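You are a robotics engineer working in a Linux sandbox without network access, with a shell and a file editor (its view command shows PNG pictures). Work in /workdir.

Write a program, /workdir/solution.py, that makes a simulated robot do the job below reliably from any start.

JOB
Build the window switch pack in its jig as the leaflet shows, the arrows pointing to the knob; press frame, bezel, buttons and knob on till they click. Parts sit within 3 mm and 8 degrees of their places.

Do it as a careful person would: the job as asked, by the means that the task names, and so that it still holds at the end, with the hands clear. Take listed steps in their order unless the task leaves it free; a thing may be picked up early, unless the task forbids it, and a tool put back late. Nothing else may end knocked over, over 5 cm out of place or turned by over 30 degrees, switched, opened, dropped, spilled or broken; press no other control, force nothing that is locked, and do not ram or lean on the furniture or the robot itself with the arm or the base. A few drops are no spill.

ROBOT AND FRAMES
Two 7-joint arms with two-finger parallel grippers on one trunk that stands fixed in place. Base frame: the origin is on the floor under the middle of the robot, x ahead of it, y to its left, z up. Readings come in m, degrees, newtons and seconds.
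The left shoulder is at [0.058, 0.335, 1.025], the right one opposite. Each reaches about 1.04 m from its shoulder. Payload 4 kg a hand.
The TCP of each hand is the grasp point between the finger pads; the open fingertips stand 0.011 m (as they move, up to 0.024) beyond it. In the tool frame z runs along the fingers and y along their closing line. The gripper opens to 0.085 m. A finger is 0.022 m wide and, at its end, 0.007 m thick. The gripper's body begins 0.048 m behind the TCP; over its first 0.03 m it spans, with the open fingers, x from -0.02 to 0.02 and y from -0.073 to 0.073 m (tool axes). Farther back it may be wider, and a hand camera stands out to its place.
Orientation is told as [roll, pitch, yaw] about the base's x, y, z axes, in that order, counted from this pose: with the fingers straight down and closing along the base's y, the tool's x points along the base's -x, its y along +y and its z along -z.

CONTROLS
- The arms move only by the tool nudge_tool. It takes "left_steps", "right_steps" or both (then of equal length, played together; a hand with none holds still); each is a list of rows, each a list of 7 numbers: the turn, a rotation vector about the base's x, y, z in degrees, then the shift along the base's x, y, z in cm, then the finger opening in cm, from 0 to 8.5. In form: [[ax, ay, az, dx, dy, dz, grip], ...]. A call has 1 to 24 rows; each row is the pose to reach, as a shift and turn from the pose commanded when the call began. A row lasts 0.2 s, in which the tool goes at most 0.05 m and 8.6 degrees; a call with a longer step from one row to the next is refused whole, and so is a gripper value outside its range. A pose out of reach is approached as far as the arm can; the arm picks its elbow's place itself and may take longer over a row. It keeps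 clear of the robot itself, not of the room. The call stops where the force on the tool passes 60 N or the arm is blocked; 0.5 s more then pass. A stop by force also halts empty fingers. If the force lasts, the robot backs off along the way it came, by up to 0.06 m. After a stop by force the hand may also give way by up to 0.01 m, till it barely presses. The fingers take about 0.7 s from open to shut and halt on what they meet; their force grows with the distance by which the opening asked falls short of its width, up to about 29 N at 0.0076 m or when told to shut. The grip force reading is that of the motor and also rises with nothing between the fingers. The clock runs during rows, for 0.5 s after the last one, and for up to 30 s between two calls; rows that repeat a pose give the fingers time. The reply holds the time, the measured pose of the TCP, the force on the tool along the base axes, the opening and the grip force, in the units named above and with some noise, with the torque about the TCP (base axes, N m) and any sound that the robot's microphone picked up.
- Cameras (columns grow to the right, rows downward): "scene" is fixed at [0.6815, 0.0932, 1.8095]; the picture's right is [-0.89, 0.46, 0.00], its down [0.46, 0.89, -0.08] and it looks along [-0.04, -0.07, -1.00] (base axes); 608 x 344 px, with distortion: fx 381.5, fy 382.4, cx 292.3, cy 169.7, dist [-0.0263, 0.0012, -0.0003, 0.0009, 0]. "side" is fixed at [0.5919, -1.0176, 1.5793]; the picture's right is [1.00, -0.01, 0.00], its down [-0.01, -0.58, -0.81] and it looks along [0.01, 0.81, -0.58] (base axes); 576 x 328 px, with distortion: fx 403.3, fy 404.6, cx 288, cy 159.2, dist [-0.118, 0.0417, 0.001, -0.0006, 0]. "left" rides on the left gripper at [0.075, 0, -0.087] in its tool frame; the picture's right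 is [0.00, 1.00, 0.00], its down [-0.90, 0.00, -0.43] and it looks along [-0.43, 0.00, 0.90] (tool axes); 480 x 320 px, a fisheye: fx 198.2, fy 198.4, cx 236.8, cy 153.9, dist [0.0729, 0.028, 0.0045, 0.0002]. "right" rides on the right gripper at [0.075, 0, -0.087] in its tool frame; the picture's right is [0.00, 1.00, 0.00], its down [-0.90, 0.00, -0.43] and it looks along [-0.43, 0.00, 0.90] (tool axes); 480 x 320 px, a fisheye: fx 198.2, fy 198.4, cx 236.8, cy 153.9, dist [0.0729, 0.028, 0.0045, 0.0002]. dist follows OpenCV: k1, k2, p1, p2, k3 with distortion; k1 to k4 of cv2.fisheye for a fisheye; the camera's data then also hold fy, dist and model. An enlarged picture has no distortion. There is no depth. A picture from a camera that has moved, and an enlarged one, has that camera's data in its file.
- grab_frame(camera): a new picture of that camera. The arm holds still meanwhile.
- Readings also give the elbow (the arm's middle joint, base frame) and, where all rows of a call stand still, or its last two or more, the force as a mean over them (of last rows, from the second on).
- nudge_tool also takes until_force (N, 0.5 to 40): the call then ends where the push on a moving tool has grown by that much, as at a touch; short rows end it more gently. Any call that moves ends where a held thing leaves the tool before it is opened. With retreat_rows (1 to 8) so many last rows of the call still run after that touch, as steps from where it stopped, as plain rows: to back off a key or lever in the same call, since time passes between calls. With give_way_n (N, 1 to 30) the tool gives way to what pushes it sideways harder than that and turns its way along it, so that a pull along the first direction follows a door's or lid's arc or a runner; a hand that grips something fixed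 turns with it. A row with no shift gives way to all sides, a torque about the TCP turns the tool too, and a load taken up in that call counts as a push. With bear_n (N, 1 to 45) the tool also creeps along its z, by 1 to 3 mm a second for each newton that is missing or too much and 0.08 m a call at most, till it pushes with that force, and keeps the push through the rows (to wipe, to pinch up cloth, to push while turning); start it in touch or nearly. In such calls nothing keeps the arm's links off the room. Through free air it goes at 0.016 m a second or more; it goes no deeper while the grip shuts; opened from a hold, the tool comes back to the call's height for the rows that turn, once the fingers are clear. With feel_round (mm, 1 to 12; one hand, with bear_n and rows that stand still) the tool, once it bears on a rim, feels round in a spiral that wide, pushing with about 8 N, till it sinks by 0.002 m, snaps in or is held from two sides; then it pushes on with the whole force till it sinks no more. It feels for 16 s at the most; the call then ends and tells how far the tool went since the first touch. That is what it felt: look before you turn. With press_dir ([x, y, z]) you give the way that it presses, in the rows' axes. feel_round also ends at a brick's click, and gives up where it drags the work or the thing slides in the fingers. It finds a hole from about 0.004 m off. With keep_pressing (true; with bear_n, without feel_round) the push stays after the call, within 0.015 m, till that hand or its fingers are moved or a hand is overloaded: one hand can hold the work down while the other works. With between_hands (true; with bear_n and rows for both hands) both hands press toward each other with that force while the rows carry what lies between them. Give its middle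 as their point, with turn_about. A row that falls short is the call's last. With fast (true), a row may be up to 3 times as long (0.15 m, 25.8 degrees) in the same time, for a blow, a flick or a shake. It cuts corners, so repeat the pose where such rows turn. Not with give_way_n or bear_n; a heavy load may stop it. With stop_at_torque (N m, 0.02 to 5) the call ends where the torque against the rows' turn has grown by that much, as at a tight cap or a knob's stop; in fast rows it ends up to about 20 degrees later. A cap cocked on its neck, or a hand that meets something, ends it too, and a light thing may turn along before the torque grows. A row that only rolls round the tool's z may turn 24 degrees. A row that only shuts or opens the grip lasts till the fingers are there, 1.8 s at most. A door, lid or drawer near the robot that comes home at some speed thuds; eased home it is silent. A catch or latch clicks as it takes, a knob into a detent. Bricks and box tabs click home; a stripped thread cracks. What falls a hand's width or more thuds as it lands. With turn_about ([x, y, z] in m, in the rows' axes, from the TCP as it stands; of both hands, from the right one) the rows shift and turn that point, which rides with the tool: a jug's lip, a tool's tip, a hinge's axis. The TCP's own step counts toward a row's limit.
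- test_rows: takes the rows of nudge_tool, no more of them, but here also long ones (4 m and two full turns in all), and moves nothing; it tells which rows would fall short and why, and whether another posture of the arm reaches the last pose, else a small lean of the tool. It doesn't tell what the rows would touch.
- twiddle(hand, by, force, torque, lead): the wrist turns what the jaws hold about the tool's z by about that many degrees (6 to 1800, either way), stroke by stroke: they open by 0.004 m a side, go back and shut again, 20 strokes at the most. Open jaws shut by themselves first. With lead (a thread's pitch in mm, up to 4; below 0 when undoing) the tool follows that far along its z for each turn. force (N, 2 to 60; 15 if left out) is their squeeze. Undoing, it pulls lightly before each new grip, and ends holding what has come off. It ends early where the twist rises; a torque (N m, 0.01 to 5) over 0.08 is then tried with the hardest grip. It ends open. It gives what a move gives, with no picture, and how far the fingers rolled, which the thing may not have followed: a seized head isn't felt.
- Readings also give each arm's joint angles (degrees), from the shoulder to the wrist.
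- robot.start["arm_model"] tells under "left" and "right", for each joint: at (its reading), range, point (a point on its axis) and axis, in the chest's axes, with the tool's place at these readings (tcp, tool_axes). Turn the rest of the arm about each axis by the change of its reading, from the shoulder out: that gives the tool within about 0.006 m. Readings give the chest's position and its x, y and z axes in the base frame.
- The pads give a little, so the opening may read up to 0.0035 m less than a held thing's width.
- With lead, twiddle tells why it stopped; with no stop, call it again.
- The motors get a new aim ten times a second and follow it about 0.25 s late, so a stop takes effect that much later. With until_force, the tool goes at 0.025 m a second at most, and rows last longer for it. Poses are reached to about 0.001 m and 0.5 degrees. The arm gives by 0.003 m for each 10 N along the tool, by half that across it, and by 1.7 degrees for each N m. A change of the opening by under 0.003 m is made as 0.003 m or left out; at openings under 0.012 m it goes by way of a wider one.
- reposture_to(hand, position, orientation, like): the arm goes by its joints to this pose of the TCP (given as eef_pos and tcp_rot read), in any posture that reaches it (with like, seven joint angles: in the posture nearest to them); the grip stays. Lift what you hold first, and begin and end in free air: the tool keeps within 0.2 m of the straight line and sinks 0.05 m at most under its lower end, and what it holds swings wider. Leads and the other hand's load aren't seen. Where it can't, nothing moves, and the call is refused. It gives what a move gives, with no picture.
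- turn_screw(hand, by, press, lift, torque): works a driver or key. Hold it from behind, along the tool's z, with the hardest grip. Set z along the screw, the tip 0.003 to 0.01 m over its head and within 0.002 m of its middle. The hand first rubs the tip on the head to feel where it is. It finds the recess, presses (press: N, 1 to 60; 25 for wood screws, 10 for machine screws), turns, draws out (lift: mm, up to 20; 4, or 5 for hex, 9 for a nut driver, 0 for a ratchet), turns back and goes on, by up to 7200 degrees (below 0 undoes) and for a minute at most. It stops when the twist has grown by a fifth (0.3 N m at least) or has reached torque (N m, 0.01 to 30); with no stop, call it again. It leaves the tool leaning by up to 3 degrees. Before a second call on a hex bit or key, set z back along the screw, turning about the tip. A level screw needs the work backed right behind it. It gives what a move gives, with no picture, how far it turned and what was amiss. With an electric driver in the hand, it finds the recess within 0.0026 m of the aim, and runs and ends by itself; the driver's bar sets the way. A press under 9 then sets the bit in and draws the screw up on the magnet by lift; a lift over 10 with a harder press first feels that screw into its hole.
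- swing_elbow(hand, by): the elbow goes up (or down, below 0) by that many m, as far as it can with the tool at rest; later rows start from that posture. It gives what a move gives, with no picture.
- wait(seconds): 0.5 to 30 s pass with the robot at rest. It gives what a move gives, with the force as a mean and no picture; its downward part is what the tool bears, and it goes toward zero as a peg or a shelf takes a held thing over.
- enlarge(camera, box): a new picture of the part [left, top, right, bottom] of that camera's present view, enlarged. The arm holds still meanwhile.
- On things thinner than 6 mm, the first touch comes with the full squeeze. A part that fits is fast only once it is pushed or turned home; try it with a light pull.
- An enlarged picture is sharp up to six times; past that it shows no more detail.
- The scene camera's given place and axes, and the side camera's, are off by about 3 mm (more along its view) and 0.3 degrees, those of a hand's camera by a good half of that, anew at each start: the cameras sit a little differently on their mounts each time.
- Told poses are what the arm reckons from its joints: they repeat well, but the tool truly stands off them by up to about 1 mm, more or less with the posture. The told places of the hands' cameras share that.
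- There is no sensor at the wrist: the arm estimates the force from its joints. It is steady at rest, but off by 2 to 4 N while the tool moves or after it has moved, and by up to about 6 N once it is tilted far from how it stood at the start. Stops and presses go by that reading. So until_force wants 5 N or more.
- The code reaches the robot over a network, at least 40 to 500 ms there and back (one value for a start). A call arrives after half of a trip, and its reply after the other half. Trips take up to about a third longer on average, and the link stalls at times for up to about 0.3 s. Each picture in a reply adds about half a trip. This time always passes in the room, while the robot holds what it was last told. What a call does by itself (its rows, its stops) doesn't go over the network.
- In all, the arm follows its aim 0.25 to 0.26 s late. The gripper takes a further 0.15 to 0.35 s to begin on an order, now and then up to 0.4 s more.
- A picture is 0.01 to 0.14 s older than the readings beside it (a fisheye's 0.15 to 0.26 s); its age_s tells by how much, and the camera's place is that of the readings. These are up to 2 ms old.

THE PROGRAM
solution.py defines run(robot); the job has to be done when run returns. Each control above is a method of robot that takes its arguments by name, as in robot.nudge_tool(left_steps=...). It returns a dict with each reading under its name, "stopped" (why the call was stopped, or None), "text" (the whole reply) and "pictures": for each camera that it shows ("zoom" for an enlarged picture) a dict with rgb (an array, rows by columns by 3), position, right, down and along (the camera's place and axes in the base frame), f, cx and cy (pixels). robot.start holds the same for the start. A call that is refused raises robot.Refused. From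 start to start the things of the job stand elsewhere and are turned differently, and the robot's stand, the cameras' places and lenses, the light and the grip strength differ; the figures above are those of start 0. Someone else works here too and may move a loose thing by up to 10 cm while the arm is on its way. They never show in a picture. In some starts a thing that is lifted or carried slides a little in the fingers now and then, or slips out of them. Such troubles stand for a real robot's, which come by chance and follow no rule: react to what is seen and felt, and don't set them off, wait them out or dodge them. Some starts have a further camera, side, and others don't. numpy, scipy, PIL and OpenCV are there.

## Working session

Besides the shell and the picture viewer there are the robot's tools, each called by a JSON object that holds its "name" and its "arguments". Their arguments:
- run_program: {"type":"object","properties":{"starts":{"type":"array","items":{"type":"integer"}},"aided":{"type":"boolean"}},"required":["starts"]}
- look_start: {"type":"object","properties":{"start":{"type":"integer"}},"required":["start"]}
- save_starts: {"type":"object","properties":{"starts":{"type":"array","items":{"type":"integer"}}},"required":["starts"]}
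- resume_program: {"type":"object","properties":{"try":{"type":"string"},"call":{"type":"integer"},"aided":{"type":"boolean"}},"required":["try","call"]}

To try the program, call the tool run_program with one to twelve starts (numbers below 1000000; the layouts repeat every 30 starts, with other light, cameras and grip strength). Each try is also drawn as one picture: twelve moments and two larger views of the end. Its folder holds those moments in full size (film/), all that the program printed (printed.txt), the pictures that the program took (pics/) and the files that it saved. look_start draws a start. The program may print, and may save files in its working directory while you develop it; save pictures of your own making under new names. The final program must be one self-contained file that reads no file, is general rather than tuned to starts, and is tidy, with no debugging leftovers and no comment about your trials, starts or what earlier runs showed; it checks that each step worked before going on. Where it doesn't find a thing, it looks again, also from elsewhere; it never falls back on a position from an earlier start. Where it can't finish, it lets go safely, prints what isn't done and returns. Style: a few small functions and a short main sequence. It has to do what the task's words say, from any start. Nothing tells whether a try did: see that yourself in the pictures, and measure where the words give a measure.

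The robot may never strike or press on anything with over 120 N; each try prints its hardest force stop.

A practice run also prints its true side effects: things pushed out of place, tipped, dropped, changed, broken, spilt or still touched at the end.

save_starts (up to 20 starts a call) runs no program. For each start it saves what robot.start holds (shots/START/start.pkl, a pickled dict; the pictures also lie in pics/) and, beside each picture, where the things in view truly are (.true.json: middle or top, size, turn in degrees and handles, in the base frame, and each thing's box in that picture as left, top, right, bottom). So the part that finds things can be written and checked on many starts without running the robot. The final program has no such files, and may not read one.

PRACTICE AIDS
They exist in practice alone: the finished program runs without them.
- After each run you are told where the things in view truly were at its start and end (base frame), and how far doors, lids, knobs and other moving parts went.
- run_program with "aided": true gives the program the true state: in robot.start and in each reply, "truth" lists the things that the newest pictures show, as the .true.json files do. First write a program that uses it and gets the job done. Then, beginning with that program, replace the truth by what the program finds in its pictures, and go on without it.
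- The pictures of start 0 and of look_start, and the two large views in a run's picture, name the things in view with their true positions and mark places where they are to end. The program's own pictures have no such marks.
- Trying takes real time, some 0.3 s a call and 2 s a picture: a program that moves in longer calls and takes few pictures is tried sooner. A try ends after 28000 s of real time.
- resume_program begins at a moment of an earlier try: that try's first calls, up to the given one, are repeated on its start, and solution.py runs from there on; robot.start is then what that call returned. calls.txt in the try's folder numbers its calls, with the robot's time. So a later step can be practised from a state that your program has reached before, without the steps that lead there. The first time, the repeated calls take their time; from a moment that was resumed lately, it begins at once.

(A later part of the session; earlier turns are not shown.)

View /workdir/my/d.png

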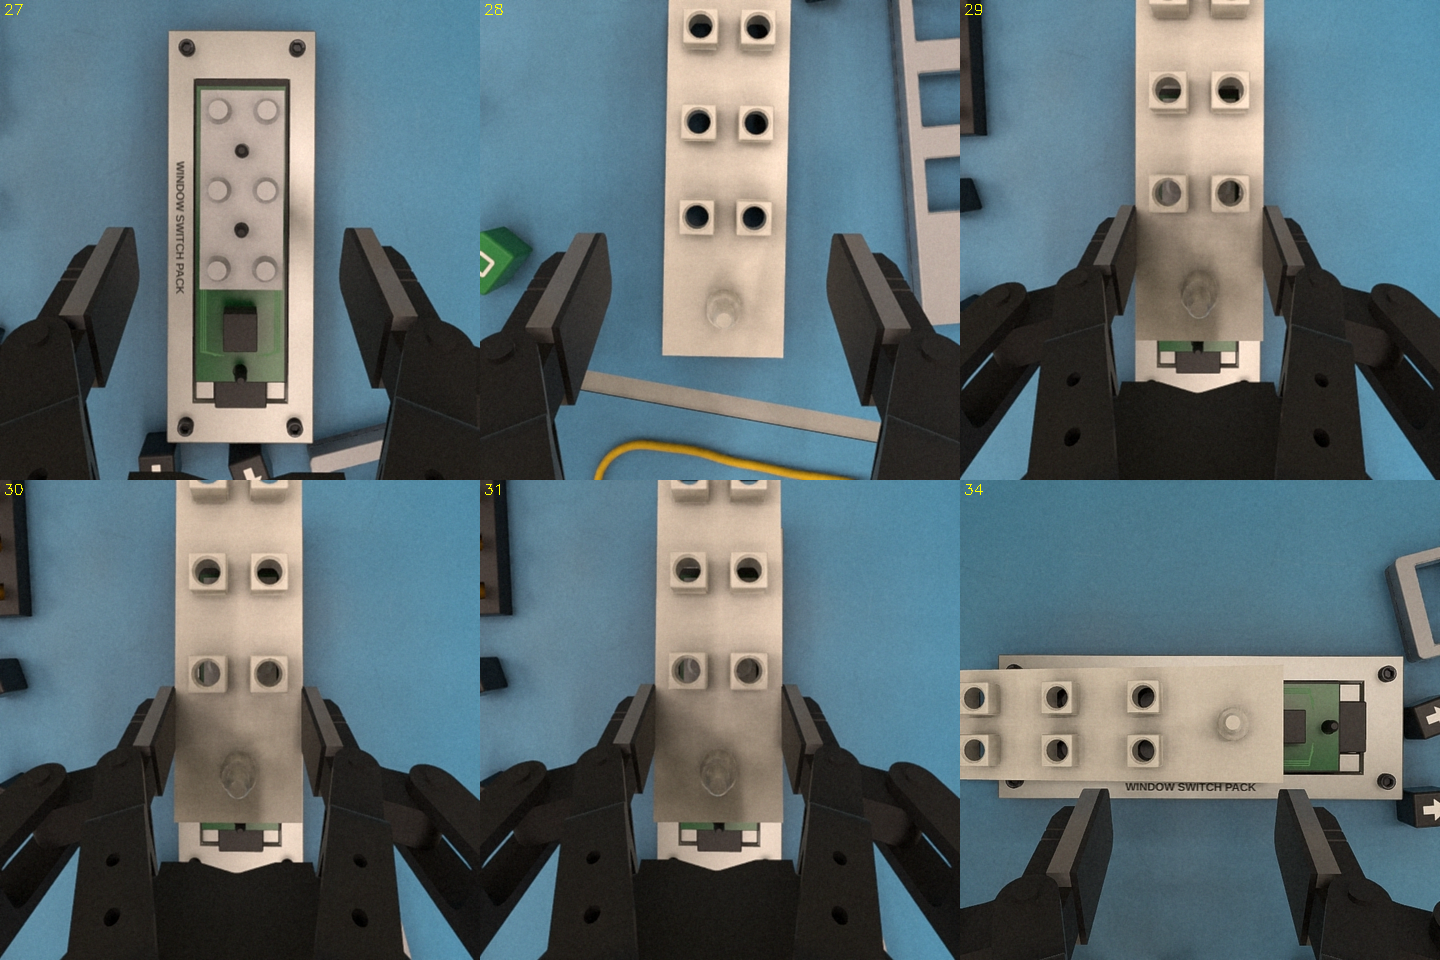

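```bash
cd /workdir && cat build.sh && cat src/dev.py 2>/dev/null; cat dev.py 2>/dev/null; cat src/a_model.py
```

```text
cat src/a_model.py src/b_vision.py src/c_hand.py src/d_job.py src/dev.py > solution.py
python3 -c "import ast;ast.parse(open('solution.py').read())"


import pickle as _pickle
_LOG, _LOG2, _N = open('log.txt', 'w'), open('log2.txt', 'w'), [0]
def _fmt(a):
    if isinstance(a, np.ndarray) and a.shape == (4, 4):
        return '<%.1f %.1f %.1f|%.1f %.1f %.1f>' % (*a[:3, 3], *turn_of(a))
    if isinstance(a, (list, tuple, np.ndarray)): return '[' + ' '.join(map(_fmt, a)) + ']'
    if isinstance(a, (float, np.floating)): return '%.2f' % a
    if isinstance(a, Shape): return a.name
    if isinstance(a, Grip): return 'G%g/%g' % (a.heading, a.width)
    return str(a)
def log(*a, level=1):
    if level == 1: print('#%d' % _N[0], *map(_fmt, a), file=_LOG, flush=True)
    if level <= 2: print('#%d' % _N[0], *map(_fmt, a), file=_LOG2, flush=True)
def keep(view):
    _N[0] += 1
    cv2.imwrite('v%03d.png' % _N[0], view.rgb[..., ::-1])
    _pickle.dump({k: v for k, v in vars(view).items() if k not in ('rgb', 'tone')}, open('v%03d.pkl' % _N[0], 'wb'))
def sound(hand):
    return [l for l in hand.reply.get('text', '').split('\n') if l and not l.startswith(('left', 'right', 'chest', 't:', 'stopped'))]
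"""Builds the window switch pack in its jig.

Lengths are in mm and angles in degrees.  A pose is a 4 x 4 matrix.  A part's own frame
lies in the middle of its underside, with x toward the knob's end of the pack and z up.
"""
import re
from dataclasses import dataclass, replace
from itertools import product

import cv2
import numpy as np
from scipy import fft
from scipy.spatial.transform import Rotation

BENCH_Z = 720.0                 # first guess; each hand measures it at the jig
WORK_AREA = (480, 960, -340, 430)
ROWS = (-58, -20, 18)           # the switches' places along the pack
SIDES = (11.5, -11.5)
SWITCHES = [(x, y) for x in ROWS for y in SIDES]


# ---------------------------------------------------------------- poses

def pose(x=0.0, y=0.0, z=0.0, yaw=0.0, turn=None):
    """A shift with a turn about z, or with the rotation vector `turn`."""
    T = np.eye(4)
    T[:3, :3] = Rotation.from_rotvec((0, 0, yaw) if turn is None else turn, degrees=True).as_matrix()
    T[:3, 3] = x, y, z
    return T


def apply(T, points):
    return np.asarray(points, float) @ T[:3, :3].T + T[:3, 3]


def inv(T):
    return np.linalg.inv(T)


def yaw_of(T):
    return np.degrees(np.arctan2(T[1, 0], T[0, 0]))


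def turn_of(T):
    return Rotation.from_matrix(T[:3, :3]).as_rotvec(degrees=True)


def up(T, height):
    return pose(z=height) @ T


def between(A, B, share):
    T = pose(turn=share * turn_of(B @ inv(A))) @ A
    T[:3, 3] = A[:3, 3] + share * (B[:3, 3] - A[:3, 3])
    return T


def apart(A, B):
    """Level distance between two poses."""
    return np.linalg.norm(A[:2, 3] - B[:2, 3])


def angle(A, B):
    return np.linalg.norm(turn_of(B @ inv(A)))


# ---------------------------------------------------------------- the things' shapes

def line(a, b, step=3.0):
    """Points along an edge, each with the edge's direction."""
    a, b = np.array(a, float), np.array(b, float)
    length = np.linalg.norm(b - a)
    count = max(2, round(length / step))
    share = (np.arange(count)[:, None] + 0.7) / (count + 0.4)
    return np.hstack([a + share * (b - a), np.tile((b - a) / length, (count, 1))])


def outline(corners, z, step=3.0):
    ends = corners[1:] + corners[:1]
    return np.vstack([line((*a, z), (*b, z), step) for a, b in zip(corners, ends)])


def rect(x, y, z, length, width, step=3.0):
    signs = ((-1, -1), (1, -1), (1, 1), (-1, 1))
    return outline([(x + i * length / 2, y + j * width / 2) for i, j in signs], z, step)


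def circle(x, y, z, radius, count=12):
    a = np.arange(count) * 2 * np.pi / count
    return np.stack([x + radius * np.cos(a), y + radius * np.sin(a), 0 * a + z, -np.sin(a), np.cos(a), 0 * a], 1)


def block(x, y, length, width, bottom, top):
    return np.array([(x - length / 2, y - width / 2, bottom), (x + length / 2, y + width / 2, top)])


@dataclass(eq=False)
class Shape:
    name: str
    top: float          # height of the face that carries most of its edges
    edges: list         # visible edges, as points with directions
    solids: list        # blocks that hide other edges and stand in the fingers' way
    repeat: int = 360   # it looks the same again after this turn; 0 if it is round
    colour: str = None
    rest: float = 0.0   # height at which it is supplied, over the bench

    def __post_init__(self):
        self.edges = np.vstack(self.edges)
        self.size = np.linalg.norm(self.edges[:, :2], axis=1).max()
        self.small = self.size < 20


BOLTS = [(x, y) for x in (-97, 97) for y in (-28, 28)]
JIG = Shape("jig", 16.3, [
    rect(0, 0, 16.3, 212.5, 75, 4), rect(1.15, 0, 16.3, 165.9, 49.7, 4),
    *[rect(76.5, y, 15.8, 12.4, 9.6) for y in (-18.5, 18.5)], *[circle(*b, 18.8, 4.35) for b in BOLTS],
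], [block(0, 0, 212.5, 75, 0, 15.5), *[block(*b, 8, 8, 0, 20) for b in BOLTS]])
RACK = Shape("rack", 12.7, [rect(0, 0, 12.7, 179, 27.7)], [block(0, 0, 179, 27.7, 0, 12.7)], 180, "black")
SHELL = Shape("shell", 16, [
    outline([(75, 13), (75, 23), (-75, 23), (-75, -23), (75, -23), (75, -13)], 16)[:-9],
    rect(82, 0, 14, 14, 26)[:-9], rect(-57.5, 0, 16, 27, 39), rect(-20, 0, 16, 28.4, 39), rect(32.8, 0, 16, 58.2, 39),
], [block(0, 0, 150, 46, 0, 16), block(82, 0, 14, 26, 0, 14), *[block(x, 0, 5, 5, 16, 28) for x in (-39, -1, 68)]])
BOARD = Shape("circuit board", 1.9, [
    rect(0, 0, 1.9, 144, 43, 4), rect(44.2, 0, 12.7, 17.6, 16),
    *[circle(x, y, 1.9, 4.45) for x in (-57.5, -20.5, 16.5) for y in (-11.2, 11.2)],
    *[circle(x, 0, 1.9, 3.55) for x in (-40, -2, 67)],
], [block(0, 0, 144, 43, 0, 1.9), block(44.2, 0, 17.6, 16, 0, 12.7)], rest=14)
KEYPAD = Shape("keypad", 2.2, [
    rect(0, 0, 2.2, 96, 40), *[circle(x + 20, y, 6.4, 4.4, 8) for x, y in SWITCHES],
    *[circle(x, 0, 2.2, 3.4, 16) for x in (-19, 19)],
], [block(0, 0, 96, 40, 0, 2.2)], 180, rest=14)
FRAME = Shape("guide frame", 22.6, [
    rect(0, 0, 22.6, 155, 51), *[circle(*s, 31.4, 4.7, 16) for s in SWITCHES],
    *[rect(*s, 32.2, 13.5, 13.5, 5) for s in SWITCHES],
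], [block(0, 0, 155, 51, 0, 22.6), *[block(*s, 13.5, 13.5, 0, 30.5) for s in SWITCHES], block(56, 0, 10, 10, 0, 41.6)])
BEZEL = Shape("bezel", 12.3, [
    rect(0, 0, 12.3, 159.7, 55.8), *[rect(x, 0, 12.3, 23.9, 43.5) for x in ROWS], circle(56, 0, 12.3, 7.55, 20),
], [block(0, 0, 160, 56, 0, 12.3)])
PUSHER = Shape("pusher", 26.6, [circle(0, 0, 26.6, 4.5, 24)], [block(0, 0, 8, 8, 0, 26.6)], 0, "yellow", 3)
CAP = [rect(0, 0, 21, 19.7, 16.6, 2.5)], [block(0, 0, 22, 19, 0, 21)]
RING = [rect(0, 0, 21, 8.56, 8.56, 1.2), rect(0, 0, 21, 5.6, 5.6, 1.2)]
GREEN = Shape("green button", 21, CAP[0] + RING, CAP[1], 180, "green")
RED = Shape("red button", 21, CAP[0] + RING, CAP[1], 180, "red")
ARROW = Shape("window button", 21, CAP[0] + [
    outline([(6.3, 0), (-0.85, 5.7), (-0.85, 2.1), (-6.5, 2.1), (-6.5, -2.1), (-0.85, -2.1), (-0.85, -5.7)], 21, 0.9),
], CAP[1], 360, "black")
KNOB = Shape("knob", 16, [circle(0, 0, 16, 7, 32), circle(0, 0, 16, 9.6, 24)], [block(0, 0, 21, 21, 0, 16)], 0, "black")
```

```bash
cd /workdir && cat src/b_vision.py
```

```text
# ---------------------------------------------------------------- seeing

def lens(picture, points):
    """Pixels of points (mm) in a camera's whole, distorted picture."""
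    axes = np.array([picture["right"], picture["down"], picture["along"]])
    rays = ((np.reshape(points, (-1, 3)) - 1000 * picture["position"]) @ axes.T)[None]
    K = np.array([[picture["f"], 0, picture["cx"]], [0, picture.get("fy", picture["f"]), picture["cy"]], [0, 0, 1]])
    project = cv2.fisheye.projectPoints if picture.get("model") == "fisheye" else cv2.projectPoints
    return project(rays, np.zeros(3), np.zeros(3), K, np.array(picture.get("dist", [0.0] * 5)))[0].reshape(-1, 2)


class View:
    """An enlarged picture with its camera's pose, and the blocks known to stand before it."""

    def __init__(self, picture, mount=np.eye(4), blocks=()):
        self.told = pose(*1000 * picture["position"])
        self.told[:3, :3] = np.array([picture["right"], picture["down"], picture["along"]]).T
        self.camera = self.told @ mount
        self.f, self.centre = picture["f"], np.array([picture["cx"], picture["cy"]]) - 0.5
        self.rgb = picture["rgb"]
        self.tone = cv2.GaussianBlur(np.sqrt(255 * self.rgb.astype(np.float32)), (0, 0), 0.7)
        self.blocks = list(blocks)

    def pixels(self, points):
        rays = apply(inv(self.camera), points)
        return self.f * rays[..., :2] / np.maximum(rays[..., 2:], 1) + self.centre

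    def inside(self, pixels, margin=3):
        return np.all((pixels > margin) & (pixels < np.array(self.rgb.shape[1::-1]) - 1 - margin), -1)

    def sample(self, pixels, image=None):
        at = np.float32(pixels)
        return cv2.remap(self.tone if image is None else image, at[..., 0], at[..., 1], cv2.INTER_LINEAR,
                         borderMode=cv2.BORDER_REPLICATE)

    def scale(self, point):
        """Size of a pixel at this point, in mm."""
        return apply(inv(self.camera), point)[2] / self.f

    def sees(self, points, blocks=()):
        free = self.inside(self.pixels(points))
        for T, (low, high) in [*self.blocks, *blocks]:
            start, eye = apply(inv(T), points), apply(inv(T), self.camera[:3, 3])
            way = eye - start + 1e-9
            a, b = (low - start) / way, (high - start) / way
            enter, leave = np.minimum(a, b).max(1), np.maximum(a, b).min(1)
            free &= ~((enter < leave) & (leave * np.linalg.norm(way, axis=1) > 1.5) & (enter < 1))
        return free

    def colours(self, points):
        return colour_of(self.sample(self.pixels(points)[None], self.rgb)[0])


def colour_of(rgb):
    """The colour's name for each pixel."""
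    hue, vivid, light = cv2.cvtColor(rgb.reshape(1, -1, 3), cv2.COLOR_RGB2HSV)[0].T.astype(int)
    tinted = vivid * light / 255 > np.minimum(28, 5 + 0.3 * light)
    tests = [tinted & (hue >= 90) & (hue < 125) & (light > 75), tinted & (hue >= 40) & (hue < 90),
             tinted & (vivid > 110) & (hue >= 11) & (hue < 40), tinted & (vivid > 90) & ((hue < 11) | (hue > 150)),
             light < 125]
    return np.select(tests, ["blue", "green", "yellow", "red", "black"], "pale").reshape(rgb.shape[:-1])


def placed(shape, T):
    return [(T, solid) for solid in shape.solids]


def visible_edges(view, shape, T):
    return shape.edges[view.sees(apply(T, shape.edges[:, :3]), placed(shape, T))]


def trace(view, edges, T, span):
    """Looks across each model edge, `span` pixels either way, for the picture's own edge.

    Gives the pixels found, the directions searched, and where something was found.
    """
    at = view.pixels(apply(T, edges[:, :3]))
    along = view.pixels(apply(T, edges[:, :3] + 0.1 * edges[:, 3:])) - at
    along /= np.linalg.norm(along, axis=1, keepdims=True)
    across = along[:, ::-1] * (1, -1)
    steps = np.arange(-span - 1, span + 1.01, 0.25)
    strips = [view.sample(at[:, None] + steps[:, None] * across[:, None] + k * along[:, None]) for k in (-1.5, 0, 1.5)]
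    profile = sum(strips) / 3
    slope, steps = np.linalg.norm(profile[:, 4:] - profile[:, :-4], axis=2), steps[2:-2]
    sideways = np.linalg.norm(strips[2] - strips[0], axis=2)[:, 3:-3] / 3
    middle = slope[:, 1:-1]
    peak = (middle >= slope[:, 2:]) & (middle > slope[:, :-2]) & (middle > 2.5) & (middle > 1.8 * sideways)
    merit = peak * np.minimum(middle, 25) ** 0.7 * np.exp(-(steps[1:-1] / span) ** 2)
    row, best = np.arange(len(at)), merit.argmax(1) + 1
    a, b, c = (slope[row, best + k] for k in (-1, 0, 1))
    offset = steps[best] + 0.25 * np.clip((a - c) / np.minimum(2 * (a - 2 * b + c), -1e-6), -1, 1)
    return at + offset[:, None] * across, across, merit.max(1) > 0


def adjust(arrange, freedom, spans):
    """Fits the numbers from which arrange(numbers) lays out [(view, shape, pose)] to the pictures.

    `freedom` tells how far each number may be expected to lie from zero.
    """
    freedom = np.array(freedom, float)
    numbers = np.zeros(len(freedom))
    for span in spans:
        layout = arrange(numbers)
        edges = [visible_edges(*item) for item in layout]
        if sum(map(len, edges)) < 6:
            break
        traces = [trace(view, e, T, span) if len(e) else None for (view, _, T), e in zip(layout, edges)]

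        def misfit(trial):
            return np.concatenate([((view.pixels(apply(T, e[:, :3])) - t[0]) * t[1]).sum(1)[t[2]]
                                   for (view, _, T), e, t in zip(arrange(trial), edges, traces) if t])

        error = misfit(numbers)
        J = np.stack([(misfit(numbers + 0.01 * unit) - error) / 0.01 for unit in np.eye(len(numbers))], 1)
        step = np.zeros(len(numbers))
        for _ in range(10):
            weight = 2 / (1 + (4 * (error + J @ step) / span) ** 2)
            step = np.linalg.solve(J.T @ (J * weight[:, None]) + np.diag(freedom ** -2),
                                   -J.T @ (weight * error) - numbers / freedom ** 2)
        numbers += step
    return numbers


def nudged(T, numbers, pivot=0.0):
    """T after a small shift and turn about a point `pivot` over its origin."""
    return T @ pose(z=pivot) @ pose(*numbers[:3], turn=numbers[3:6]) @ pose(z=-pivot)


FLAT = (3, 3, 0.05, 0.02, 0.02, 5)      # freedom of a thing that stands at a known height
LOOSE = (3, 3, 3, 3, 3, 3)


def fit(view, shape, T, freedom=FLAT, spans=(4, 3, 2, 1.5), enough=None):
    """Refines a thing's pose; gives it with the share of its edges that the picture bears out."""
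    freedom = (*freedom[:5], freedom[5] if shape.repeat else 0.01)
    numbers = adjust(lambda n: [(view, shape, nudged(T, n, shape.top))], freedom, spans)
    T = nudged(T, numbers, shape.top)
    return T, support(view, shape, T, enough)


def support(view, shape, T, enough=None):
    edges = visible_edges(view, shape, T)
    if len(edges) < (enough or 0.25 * len(shape.edges)):
        return 0.0
    found, _, any_edge = trace(view, edges, T, 2)
    near = np.linalg.norm(found - view.pixels(apply(T, edges[:, :3])), axis=1) < max(1.0, 0.4 / view.scale(T[:3, 3]))
    return np.mean(any_edge & near) * right_colour(view, shape, T)


def right_colour(view, shape, T):
    if shape.colour is None:
        return True
    radius = {PUSHER: 2.5, KNOB: 9.2, RACK: 9}.get(shape, 7.2)
    return np.mean(view.colours(apply(T, circle(0, 0, shape.top, radius, 24)[:, :3])) == shape.colour) > (0.15 if shape is KNOB else 0.5)


def candidates(view, shape, about, reach, turn, count):
    """Likely poses within `reach` (x, y) and `turn` of `about`, by the directions of the picture's edges."""
    grain = max(view.scale(about[:3, 3]), np.max(reach) / 700, 0.3 if shape.small else 0.9)
    half = ((np.ones(2) * reach + shape.size + 10) / grain).astype(int)
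    x, y = np.meshgrid(*[grain * np.arange(-h, h + 1) for h in half])
    pixels = view.pixels(apply(about, np.dstack([x, y, 0 * x + shape.top])))
    blur = max(0.3, 0.45 * grain / view.scale(about[:3, 3]))
    plan = view.sample(pixels, cv2.GaussianBlur(view.tone, (0, 0), blur))
    slope = cv2.Sobel(plan, -1, 1, 0, scale=0.125) + 1j * cv2.Sobel(plan, -1, 0, 1, scale=0.125)
    field = (slope ** 2).sum(2) / ((abs(slope) ** 2).sum(2) + 20) * view.inside(pixels)
    size = [fft.next_fast_len(n) for n in field.shape]
    spectrum = fft.fft2(field.astype(np.complex64), size)
    eye = apply(inv(about), view.camera[:3, 3])
    edges = shape.edges if np.max(reach) < 150 else shape.edges[abs(shape.edges[:, 2] - shape.top) < 3]
    turn, pitch = min(turn, shape.repeat / 2), np.degrees(1.8 * grain / shape.size)
    allowed = (abs(x) <= (np.ones(2) * reach)[0]) & (abs(y) <= (np.ones(2) * reach)[1])
    peaks = []
    for yaw in np.linspace(-turn, turn, 2 * int(np.ceil(turn / pitch)) + 1):
        points = apply(pose(yaw=yaw), edges[:, :3])
        points = eye + (points - eye) * (eye[2] - shape.top) / (eye[2] - points[:, 2:])
        column, row = np.round(points[:, :2] / grain).astype(int).T
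        stamp = np.zeros(size, np.complex64)
        np.add.at(stamp, (row, column), -((edges[:, 3] + 1j * edges[:, 4]) * np.exp(1j * np.radians(yaw))) ** 2)
        score = fft.ifft2(spectrum * fft.fft2(stamp).conj()).real[:x.shape[0], :x.shape[1]] * allowed
        tops = np.flatnonzero((score == cv2.dilate(score, np.ones((9, 9)))) & (score > 0.15 * len(edges)))
        peaks += [(score.flat[k], x.flat[k], y.flat[k], yaw) for k in tops[np.argsort(-score.flat[tops])[:count]]]
    chosen = []
    for _, *peak in sorted(peaks, reverse=True):
        if all(np.hypot(peak[0] - c[0], peak[1] - c[1]) > 3 or abs(peak[2] - c[2]) > 20 for c in chosen):
            chosen.append(peak)
            if len(chosen) == count:
                break
    return [about @ pose(x, y, 0, yaw) for x, y, yaw in chosen]


def find(view, shape, about, reach, turn=180, freedom=FLAT, count=6, least=0.5):
    """The poses near `about` in which the picture shows this shape, each with its support, best first."""
    fits = [fit(view, shape, T, freedom) for T in candidates(view, shape, about, reach, turn, count)
            if right_colour(view, shape, T)]
    found = []
    for T, share in sorted(fits, key=lambda f: -f[1]):
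        if share >= least and all(apart(T, other) > (8 if shape.small else 25) for other, _ in found):
            found.append((T, share))
    return found


def stitch(tiles):
    """One wide picture from several enlargements of a fixed camera."""
    f = tiles[0]["f"]
    boxes = [np.array([(-t["cx"], -t["cy"]), (t["rgb"].shape[1] - t["cx"], t["rgb"].shape[0] - t["cy"])]) * f / t["f"]
             for t in tiles]
    low, high = np.min(boxes, (0, 1)), np.max(boxes, (0, 1))
    size = tuple(int(n) for n in high - low)
    total = np.zeros((size[1], size[0], 4), np.float32)
    for tile, box in zip(tiles, boxes):
        zoom, (rows, columns) = f / tile["f"], tile["rgb"].shape[:2]
        weight = np.outer(np.bartlett(rows), np.bartlett(columns))[..., None] ** 2
        shift = box[0] - low + (zoom - 1) / 2
        layer = np.float32(np.dstack([tile["rgb"] * weight, weight]))
        total += cv2.warpAffine(layer, np.array([[zoom, 0, shift[0]], [0, zoom, shift[1]]]), size)
    rgb = np.uint8(np.clip(total[..., :3] / np.maximum(total[..., 3:], 1e-12), 0, 255))
    return dict(tiles[0], rgb=rgb, cx=-low[0], cy=-low[1])
```

```bash
cd /workdir && cat src/c_hand.py
```

```text
# ---------------------------------------------------------------- the hands

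DOWN = np.diag([-1.0, 1, -1, 1])        # the tool at orientation [0, 0, 0]
WRIST = 309.5                           # from the TCP back to the wrist
ARM_REACH = 712                         # from shoulder to wrist, short of a stretched elbow
SAFE_Z = BENCH_Z + 125                  # height of the TCP on its way across the bench


class Trouble(Exception):
    """A step did not go as planned."""


def leaning(heading, lean):
    """The tool pointing down and `lean` toward `heading`, with its camera on the upper side."""
    return pose(yaw=heading - 180) @ pose(turn=(0, lean, 0)) @ DOWN


def fingertip(width):
    """How far the fingertips stand beyond the TCP at this opening."""
    return np.interp(width, (0, 22, 45, 60, 85), (24.3, 24.2, 22.0, 19.0, 11.0))


def tips_at(x, y, z, heading, lean, width):
    """The tool's pose that puts the fingertips' lowest edge at this point."""
    return pose(x, y, z) @ leaning(heading, lean) @ pose(11, 0, -fingertip(width))


def gripper_blocks(width):
    """Pads, links and body of the gripper, in the tool's frame."""
    tip, half = fingertip(width), width / 2
    blocks = [block(0, 0, 76, 80, -130, -56)]
    for side in (-1, 1):
        blocks += [block(0, side * (half + 3.5), 22, 7, tip - 20, tip),
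                   block(0, side * (half + 6), 22, 12, tip - 38, tip - 20),
                   block(0, side * (0.35 * half + 35), 40, 70 - 0.7 * half, -75, tip - 40)]
    return blocks


class Hand:
    def __init__(self, robot, side):
        self.robot, self.side, self.sign = robot, side, 1 if side == "left" else -1
        self.shoulder = 1000 * (np.array(robot.start["chest position"]) + robot.start["arm_model"][side]["point"][1])
        self.clicked = False
        self.read(robot.start)
        self.told = self.at             # the pose last commanded, from which the rows count
        self.opening = min(85.0, self.width)
        self.fisheye = robot.start["pictures"][side]
        self.camera = inv(self.at) @ View(self.fisheye).camera
        self.load = None
        self.mount = np.eye(4)          # where the camera truly sits, from where it is said to
        self.home = pose(450, 450 * self.sign, BENCH_Z + 260) @ leaning(0, 25)

    def read(self, reply):
        self.reply = reply
        self.at = pose(*1000 * np.array(reply[f"{self.side}_eef_pos"]),
                       turn=Rotation.from_euler("xyz", reply[f"{self.side}_tcp_rot"], degrees=True)
                       .as_rotvec(degrees=True)) @ DOWN
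        self.width = 1000 * reply[f"{self.side}_gripper_width"]
        self.force = np.array(reply[f"{self.side}_ft_force"])
        self.clicked |= bool(re.search(r"heard:.*(snap|click)", reply.get("text", "")))
        log('heard', self.side, sound(self), level=1 if sound(self) and reply is not self.robot.start else 3)

    def stretch(self, T):
        return np.linalg.norm(apply(T, (0, 0, -WRIST)) - self.shoulder)

    def reaches(self, *poses):
        return all(330 < self.stretch(T) < ARM_REACH and abs(yaw_of(T)) < 135 for T in poses)

    def play(self, rows, **options):
        rows = [[*map(float, row), self.opening / 10] for row in rows]
        self.read(self.robot.nudge_tool(**{f"{self.side}_steps": rows}, **options))

    def move(self, goal, pace=30, **options):
        """Goes straight to a pose, `pace` mm a row at the most; gives why it stopped short, if it did."""
        shift, turn = goal[:3, 3] - self.told[:3, 3], turn_of(goal @ inv(self.told))
        count = int(max(np.linalg.norm(shift) / pace, np.linalg.norm(turn) / 6)) + 1
        if count > 24:
            return self.move(between(self.told, goal, 0.5), pace, **options) or self.move(goal, pace, **options)
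        self.play([np.r_[turn, shift / 10] * k / count for k in range(1, count + 1)], **options)
        log('   move', self.side, goal[:3, 3], self.at[:3, 3] - goal[:3, 3], self.width, options, self.reply['stopped'], level=2 if not self.reply['stopped'] or 'as was asked' in self.reply['stopped'] else 1)
        if self.reply["stopped"]:
            got = (self.at[:3, 3] - self.told[:3, 3]) @ shift / max(shift @ shift, 1e-6)
            self.told = between(self.told, goal, got)
        else:
            self.told = goal
        return self.reply["stopped"]

    def go(self, goal, pace=30):
        """Moves through free air, where the readings help to keep track of the commanded pose."""
        if self.move(goal, pace):
            raise Trouble(f"the {self.side} hand was stopped on its way")
        self.told = between(goal, self.at, 0.2)

    def jaws(self, opening):
        self.opening = float(np.clip(opening, 0, 85))
        self.play(np.zeros((3, 6)))

    def travel(self, goal):
        """Rises to a safe height, crosses over and sinks to the goal."""
        if apart(goal, self.at) > 45 or angle(goal, self.at) > 20:
            if self.told[2, 3] < SAFE_Z - 3:
                self.go(up(self.told, SAFE_Z - self.told[2, 3]))
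            if abs(yaw_of(goal) - yaw_of(self.at)) > 150:      # the wrist can't go round the back
                self.go(pose(*(goal + self.at)[:2, 3] / 2, SAFE_Z) @ leaning(0, 25))
            if goal[2, 3] < SAFE_Z - 3:
                self.go(up(goal, SAFE_Z - goal[2, 3]))
        self.go(goal)

    def park(self):
        if apart(self.at, self.home) > 10:
            self.travel(self.home)

    def unwind(self):
        """Goes home in a posture that leaves the wrist free to turn both ways."""
        angles = Rotation.from_matrix((self.home @ DOWN)[:3, :3]).as_euler("xyz", degrees=True)
        self.read(self.robot.reposture_to(hand=self.side, position=(self.home[:3, 3] / 1000).tolist(),
                                          orientation=angles.tolist(), like=[0, 30, 0, 110, 0, 20, 0]))
        self.told = self.at

    def look(self, T, length, width, height=0.0):
        """An enlarged picture of an oblong that lies round pose T, once the arm has come to rest."""
        self.read(self.robot.wait(seconds=0.8))
        camera = self.at @ self.camera
        now = dict(self.fisheye, position=camera[:3, 3] / 1000, right=camera[:3, 0], down=camera[:3, 1],
                   along=camera[:3, 2])
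        pixels = lens(now, apply(T, rect(0, 0, height, length, width, max(length, width) / 6)[:, :3]))
        size = np.array(self.fisheye["rgb"].shape[1::-1])
        low = np.clip(pixels.min(0), (0.1, 0) * size, 0.85 * size)
        high = np.clip(pixels.max(0), low + 20, (0.9, 1) * size)
        reply = self.robot.enlarge(camera=self.side, box=[int(n) for n in (*low, *high)])
        view = View(reply["pictures"]["zoom"], self.mount, [(self.at, b) for b in gripper_blocks(self.width)])
        keep(view)
        return view

    def facing(self, point, heading, lean, distance):
        """The pose from which the camera faces a point from this distance."""
        T = leaning(heading, lean)
        return pose(*(point - apply(T @ self.camera, (0, 0, distance)))) @ T
```

```bash
cd /workdir && cat src/d_job.py
```

```text
# ---------------------------------------------------------------- the leaflet, and how each part is held

@dataclass(eq=False)
class Step:
    shape: Shape
    seat: np.ndarray    # the part's place in the jig's frame
    entry: float        # height over its seat at which it begins to engage
    engaged: float      # height over its seat from which it can be let go
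    clicks: bool = False


def seat(x, y, z):
    """From the shell's underside, which lies a little off the jig's middle, to the jig's frame."""
    return pose(x - 5, y, z + 10)


STEPS = [
    Step(SHELL, seat(0, 0, 0), 7, 3),
    Step(BOARD, seat(1, 0, 16), 12, 7.5),
    Step(KEYPAD, seat(-20, 0, 18), 10, 7),
    Step(FRAME, seat(0, 0, 10.5), 20, 4.5, True),
    *[Step(PUSHER, seat(x, y, 24.4), 18.5, 10) for x, y in SWITCHES],
    Step(BEZEL, seat(0, 0, 29.5), 23, 4.5, True),
    *[Step(shape, seat(x, y, 34), 17, 4.5, True) for shape, (x, y) in zip([GREEN, RED] + 4 * [ARROW], SWITCHES)],
    Step(KNOB, seat(56, 0, 42), 10.5, 5, True),
]


@dataclass
class Grip:
    heading: float      # the way the tool leans, in the part's frame; the jaws shut across it
    width: float
    low: float          # height of the fingertips over the part's underside
    spare: float = 10   # how much wider the jaws are opened
    fits: bool = True   # whether the part goes into the pack in this grip
    x: float = 0

    def tool(self, lean):
        return pose(self.x, 0, self.low, self.heading) @ tips_at(-4, 0, 0, 0, lean, self.width)


def side_grips(width, low):
    return [Grip(heading, width, low) for heading in (0, 180)]


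CAP_GRIPS = [Grip(90, 22, 11, 7), Grip(-90, 22, 11, 7, False), Grip(0, 19, 11, 7, False), Grip(180, 19, 11, 7, False)]
GRIPS = {
    SHELL: [Grip(heading, 9.6, 6, x=-1) for heading in (90, -90)] + side_grips(46, 8),
    BOARD: side_grips(43, -4),
    KEYPAD: side_grips(40, -4),
    FRAME: side_grips(51, 10),
    BEZEL: side_grips(56, 2) + [Grip(heading, 14, 2, 10, False, -1) for heading in (90, -90)],
    PUSHER: [Grip(90, 9, 17.5, 9)],
    GREEN: CAP_GRIPS, RED: CAP_GRIPS, ARROW: CAP_GRIPS,
    KNOB: [Grip(90, 21.5, 6)],
}
LEANS = (25, 32, 40, 48)


@dataclass(eq=False)
class Part:
    shape: Shape
    at: np.ndarray


@dataclass
class Way:
    """How a hand takes a part."""
    hand: Hand
    part: Part
    grip: Grip
    at: np.ndarray      # the part's pose, or one in which it looks the same
    tool: np.ndarray    # the tool's pose in the part's frame
    cost: float


def alike(shape, T):
    """All the poses in which a thing looks as it does at T."""
    return [T @ pose(yaw=yaw) for yaw in range(0, 360, shape.repeat or 30)]


def room(tool, opening, blocks):
    """The least distance between the gripper and these blocks, as it comes down from above."""
    share = np.stack(np.meshgrid(*3 * [np.linspace(0, 1, 5)]), -1).reshape(-1, 3)
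    points = apply(tool, np.vstack([low + share * (high - low) for low, high in gripper_blocks(opening)]))
    gaps = [50.0]
    for T, (low, high) in blocks:
        if apart(T, tool) < 220:
            local = apply(inv(T), points)
            outside = np.maximum(local - high, (low - local) * (1, 1, 0))
            gaps.append(np.linalg.norm(np.maximum(outside, 0), axis=1).min())
    return min(gaps)


def picture_of(hand, shape, T, margin=30):
    return hand.look(T, 2 * shape.size + margin, min(2 * shape.size, 60) + margin, shape.top)


# ---------------------------------------------------------------- the bench

def overview(robot):
    """A sharp picture of the whole work area from the scene camera."""
    picture = robot.grab_frame(camera="scene")["pictures"]["scene"]
    x0, x1, y0, y1 = WORK_AREA
    pixels = lens(picture, np.stack(np.meshgrid(range(x0, x1, 10), range(y0, y1, 10), [BENCH_Z]), -1))
    whole = np.array(picture["rgb"].shape[1::-1])
    size, low = whole / 4, pixels.min(0)
    corners = [np.clip(low - 4 + k * (size - 8), 0, whole - size)
               for k in np.unique((pixels - low) // (size - 8), axis=0)]
    return stitch([robot.enlarge(camera="scene", box=[int(n) for n in (*c, *(c + size))])["pictures"]["zoom"]
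                   for c in corners])


def search(view, shape, floor, count, **options):
    """The best poses of a shape anywhere in the work area."""
    x0, x1, y0, y1 = WORK_AREA
    about = pose((x0 + x1) / 2, (y0 + y1) / 2, floor + shape.rest)
    found = find(view, shape, about, ((x1 - x0) / 2, (y1 - y0) / 2), count=8 + 5 * count, **options)
    log('search', shape, found[:count + 1])
    return [T for T, _ in found]


def calibrate(hand, jig):
    """Finds how the hand's camera sits on its mount, from several views of the jig; gives the jig's pose."""
    views = []
    for heading, lean in ((0, 25), (-80, 30), (-35, 50), (0, 10), (35, 45)):
        goals = [hand.facing(apply(jig, (0, 0, JIG.top)), heading * hand.sign, lean + more, 220) for more in range(0, 25, 5)]
        for goal in list(filter(hand.reaches, goals))[:1]:
            hand.travel(goal)
            view = picture_of(hand, JIG, jig, 40)
            for T, _ in find(view, JIG, jig, 25, 6, (3, 3, 3, 0.1, 0.1, 3), 2)[:1]:
                jig = jig if views else T
                views.append(view)
                log('cal', heading, T)
    if len(views) < 3:
        raise Trouble(f"the {hand.side} camera doesn't find the jig")

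    def arrange(numbers):
        for view in views:
            view.camera = view.told @ pose(*numbers[:3], turn=numbers[3:6])
        return [(view, JIG, jig @ pose(*numbers[6:])) for view in views]

    numbers = adjust(arrange, (2, 2, 2, 0.25, 0.25, 0.25, 4, 4, 4, 1), (12, 8, 5, 3, 2, 1.5))
    hand.mount = pose(*numbers[:3], turn=numbers[3:6])
    log('mount', numbers[:6], jig @ pose(*numbers[6:]), [inv(T) @ fit(v, s, T, (3, 3, 3, .01, .01, 3))[0] for v, s, T in arrange(numbers)])
    return jig @ pose(*numbers[6:])


class Bench:
    """What is known of the jig, the pack in it and the loose parts."""

    def __init__(self, robot):
        self.robot = robot
        self.hands = [Hand(robot, side) for side in ("right", "left")]
        self.done, self.loose = [], []
        self.jig = self.floor = self.view = None
        self.mount = np.eye(4)

    def use(self, hand):
        for other in self.hands:
            if other is not hand:
                other.park()
        return hand

    def find_jig(self):
        """Finds the jig, and by it the true places of the three cameras."""
        self.use(None)
        view = View(overview(self.robot))
        for rough in search(view, JIG, BENCH_Z, 1, freedom=(3, 3, 3, 0.02, 0.02, 5), least=0.6)[:1]:
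            self.jig = between(*[calibrate(self.use(hand), rough) for hand in self.hands], 0.5)
            self.floor = self.jig[2, 3]
            self.mount = inv(view.told) @ self.jig @ inv(rough) @ view.told
            return
        raise Trouble("the jig is not to be seen")

    def survey(self):
        """Finds the parts that are still to be fitted, from above."""
        self.use(None)
        self.view = View(overview(self.robot), self.mount)
        keep(self.view)
        wanted = [step.shape for step in STEPS if step not in self.done]
        self.loose = []
        for shape in [RACK, *dict.fromkeys(wanted)]:
            count = max(1, wanted.count(shape))
            found = [T for T in search(self.view, shape, self.floor, count, least=0.6) if not self.taken(T)]
            self.loose += [Part(shape, T) for T in found[:count]]

    def taken(self, T):
        """Whether this place lies within the jig or a part already found."""
        things = [(JIG, self.jig)] + [(part.shape, part.at) for part in self.loose if part.shape is not RACK]
        return any(np.all(abs(apply(inv(at), T[:3, 3])[:2]) < shape.solids[0][1, :2]) for shape, at in things)

    def pack(self):
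        """The jig with the parts fitted so far, as one shape."""
        things = [(JIG, pose())] + [(step.shape, step.seat) for step in self.done]
        return Shape("pack", 30, [shape.edges + (*T[:3, 3], 0, 0, 0) for shape, T in things],
                     [solid + T[:3, 3] for shape, T in things for solid in shape.solids])

    def blocks(self, without):
        others = [b for part in self.loose if part is not without for b in placed(part.shape, part.at)]
        return others + placed(self.pack(), self.jig)

    def ways(self, part, at):
        """The ways in which a hand can get at a part in this pose, easiest first."""
        found = []
        for hand, T, grip, lean in product(self.hands, alike(part.shape, at), GRIPS[part.shape], LEANS):
            tool = grip.tool(lean)
            tool = up(tool, max(0, self.floor + 1 - T[2, 3] - grip.low))
            if hand.reaches(T @ tool, up(T @ tool, 90)) and hand.sign * T[1, 3] > -200:
                gap = room(T @ tool, grip.width + grip.spare, self.blocks(part))
                twist = abs(yaw_of(inv(self.jig) @ T))
                cost = lean / 8 + twist / 20 - hand.sign * T[1, 3] / 100 - min(gap, 6)
                if gap > 1.5:
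                    found.append(Way(hand, part, grip, T, tool, cost))
        return sorted(found, key=lambda way: way.cost)

    def direct(self, part, at, step):
        """The ways that lead from this pose straight into the pack."""
        goal = self.jig @ step.seat
        return [way for way in self.ways(part, at)
                if way.grip.fits and way.hand.reaches(goal @ way.tool, up(goal @ way.tool, 70))]

    def free_spots(self, part):
        """Bare places on the bench's mat that take this part with the fingers round it, nearest first."""
        half = part.shape.solids[0][1, :2]
        grid = np.stack(np.meshgrid(*[np.arange(-h - 20, h + 20, 3) for h in half], [0]), -1).reshape(-1, 3)
        grid = grid[np.all(abs(grid[:, :2]) < half + 8, 1) | (np.linalg.norm(grid, axis=1) < half[1] + 18)]
        spots = [pose(x, y, self.floor, yaw_of(self.jig) + turn)
                 for x in range(560, 740, 10) for y in range(-240, 330, 10) for turn in (0, -20, 20)]
        for T in sorted(spots, key=lambda T: apart(T, part.at)):
            if np.mean(self.view.colours(apply(T, grid)) == "blue") > 0.995:
                yield T


# ---------------------------------------------------------------- handling

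def sight(bench, hand, blocks=()):
    """The jig's pose as this hand sees it from where it is."""
    pack = bench.pack()
    view = picture_of(hand, pack, bench.jig, 10)
    view.blocks += blocks
    jig, share = fit(view, pack, bench.jig, (3, 3, 2, 0.05, 0.05, 1), (8, 6, 4, 3, 2, 1.5), 40)
    log('sight', hand.side, inv(bench.jig) @ jig, share)
    if share < 0.5:
        raise Trouble("the pack doesn't look as it should")
    return jig


def pick(way):
    """Looks closely at the part and takes it up; tells whether it lay as the way was planned for."""
    hand, shape, grip = way.hand, way.part.shape, way.grip
    hand.travel(up(way.at @ way.tool, 40 if shape.small else 70))
    found = find(picture_of(hand, shape, way.at, 40), shape, way.at, 12, 180 if shape.small else 10, least=0.6)
    log('found', shape, hand.side, grip, [(inv(way.at) @ T, s) for T, s in found])
    if not found:
        raise Trouble(f"the {shape.name} is no longer where it was")
    at = way.part.at = min(alike(shape, found[0][0]), key=lambda T: angle(way.at, T))
    if angle(way.at, at) > 10:
        return False
    goal = at @ way.tool
    hand.go(up(goal, shape.top - grip.low + 6))
    hand.move(goal, 4, until_force=8)
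    log('down', hand.at[:3, 3] - goal[:3, 3], hand.stretch(goal), hand.force)
    if hand.at[2, 3] > goal[2, 3] + 2.5:
        raise Trouble(f"the fingers don't get down beside the {shape.name}")
    hand.jaws(grip.width - (7 if shape is KEYPAD else 9))
    log('grip', hand.width, hand.reply[hand.side + '_grasp_force'])
    if shape is not KEYPAD and abs(hand.width - grip.width) > 2.5:
        raise Trouble(f"the jaws don't hold the {shape.name}")
    hand.load = inv(hand.at) @ at
    hand.go(up(hand.told, 25), 8)
    return True


def check_load(hand, shape):
    """Measures how the part sits in the fingers now."""
    squeeze = hand.width / 40 if shape is KEYPAD else 1     # the keypad gives in the grip
    shape = replace(shape, edges=shape.edges * (1, squeeze, 1, 1, 1, 1), colour=None)
    about = hand.at @ hand.load
    found = find(picture_of(hand, shape, about), shape, about, 6, 6, (3, 3, 0.5, 0.3, 0.3, 3) if shape.small else LOOSE)
    log('in hand', [(inv(about) @ T, s) for T, s in found], hand.width, hand.stretch(hand.at))
    if not found:
        raise Trouble(f"the {shape.name} is not seen in the hand")
    hand.load = inv(hand.at) @ found[0][0]


def put(way, goal, entry, engaged):
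    """Carries the part over its goal, lowers it till it bears and lets it go."""
    hand, shape = way.hand, way.part.shape
    for _ in range(4):
        hand.travel(up(goal, entry + 12) @ inv(hand.load))
        check_load(hand, shape)
        hand.go(up(goal, entry + 3) @ inv(hand.load))
        hand.move(up(goal, -12) @ inv(hand.load), 2, until_force=7)
        log('put', inv(goal) @ hand.at @ hand.load, hand.force, bool(hand.reply['stopped']))
        if (hand.at @ hand.load)[2, 3] < goal[2, 3] + engaged:
            return let_go(hand, way.grip.width + way.grip.spare)
    raise Trouble(f"the {shape.name} doesn't go in")


def let_go(hand, opening):
    hand.jaws(opening)
    hand.load = None
    hand.go(up(hand.told, 30), 10)


def shift(bench, part, step):
    """Moves a part that can't go straight into the pack to a free spot from which it can."""
    for spot in bench.free_spots(part):
        if bench.direct(part, spot, step):
            for way, landing in product(bench.ways(part, part.at), bench.ways(part, spot)):
                if way.hand is landing.hand and way.grip is landing.grip and np.allclose(way.tool, landing.tool, atol=2):
                    log('shift', part.at, spot)
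                    bench.use(way.hand).opening = way.grip.width + way.grip.spare
                    if pick(way):
                        put(way, landing.at, 0, 3)
                        part.at = landing.at
                    return
    raise Trouble(f"there is no way to get at the {part.shape.name}")


def bring(bench, step):
    """Fetches the step's part and sets it on its seat; gives the hand that did it."""
    for _ in range(4):
        parts = [part for part in bench.loose if part.shape is step.shape]
        if not parts:
            raise Trouble(f"the {step.shape.name} is not to be seen")
        ways = [way for part in parts for way in bench.direct(part, part.at, step)]
        if not ways:
            bench.survey()
            for part in [part for part in bench.loose if part.shape is step.shape][:1]:
                shift(bench, part, step)
            continue
        way = min(ways, key=lambda way: way.cost)
        hand = bench.use(way.hand)
        hand.opening = way.grip.width + way.grip.spare
        hand.travel(up(bench.jig @ step.seat @ way.tool, 70))
        goal = sight(bench, hand) @ step.seat
        if pick(way):
            hand.clicked = False
            put(way, goal, step.entry, step.engaged)
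            bench.loose.remove(way.part)
            return hand
    raise Trouble(f"the {step.shape.name} can't be fetched")


def inspect(bench, hand, step):
    """The part's pose if it sits on its seat, else None."""
    shape, about = step.shape, bench.jig @ step.seat
    hand.travel(hand.facing(apply(about, (0, -8, shape.top)), yaw_of(about) + 90, 25, 170 if shape.small else 200))
    goal = sight(bench, hand, placed(shape, about)) @ step.seat
    found = find(picture_of(hand, shape, goal), shape, goal, 5, 6, (3, 3, 3, 0.1, 0.1, 3) if shape.small else LOOSE)
    log('rests', [(inv(goal) @ T, s) for T, s in found])
    for T, _ in found[:1]:
        if apart(T, goal) < 2.2 and abs(T[2, 3] - goal[2, 3]) < 5 and angle(T, goal) < 5:
            return T
    return None


def press(hand, shape, at):
    """Presses on a part with the shut fingertips till it clicks."""
    touch = at @ tips_at(0, 0, shape.top, 90, 25, 0)
    hand.jaws(0)
    hand.travel(up(touch, 15))
    hand.go(up(touch, 3))
    idle, push = hand.force, np.zeros(3)
    while not hand.clicked and push[2] < 36 and hand.at[2, 3] > touch[2, 3] - 7:
        if hand.move(pose(*0.3 * push[:2], -5) @ hand.told, 2.5):
            break
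        push = hand.force - idle
        log('press', inv(at) @ hand.at @ inv(touch) @ at, push, level=2)
    log('pressed', inv(at) @ hand.at @ inv(touch) @ at, push, hand.told[:3, 3] - touch[:3, 3])
    hand.go(up(touch, 15), 8)
    if not hand.clicked:
        raise Trouble(f"the {shape.name} doesn't click")


def recover(bench):
    for hand in bench.hands:
        if apart(hand.at, hand.home) > 10:
            let_go(hand, hand.width + 8)
    bench.survey()


def install(bench, step):
    """Fits one part, starting over after any trouble; tells whether it is in place and fast."""
    hand = bench.hands[1]
    for attempt in range(5):
        log('==', STEPS.index(step), step.shape)
        try:
            if attempt:
                recover(bench)
            at = inspect(bench, hand, step) if attempt else None
            if at is None:
                hand = bring(bench, step)
                at = inspect(bench, hand, step)
            if at is None:
                raise Trouble(f"the {step.shape.name} doesn't sit in its place")
            if step.clicks and not hand.clicked:
                press(hand, step.shape, at)
            bench.done.append(step)
            return True
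        except Trouble as trouble:
            log('TROUBLE', trouble)
    return False


def run(robot):
    bench = Bench(robot)
    for hand in bench.hands:
        hand.unwind()
    bench.find_jig()
    bench.survey()
    for step in STEPS:
        if not install(bench, step):
            print("Not done:", step.shape.name)
            break
    bench.use(None)
    log('END', len(bench.done))
    keep(View(overview(robot)))
```

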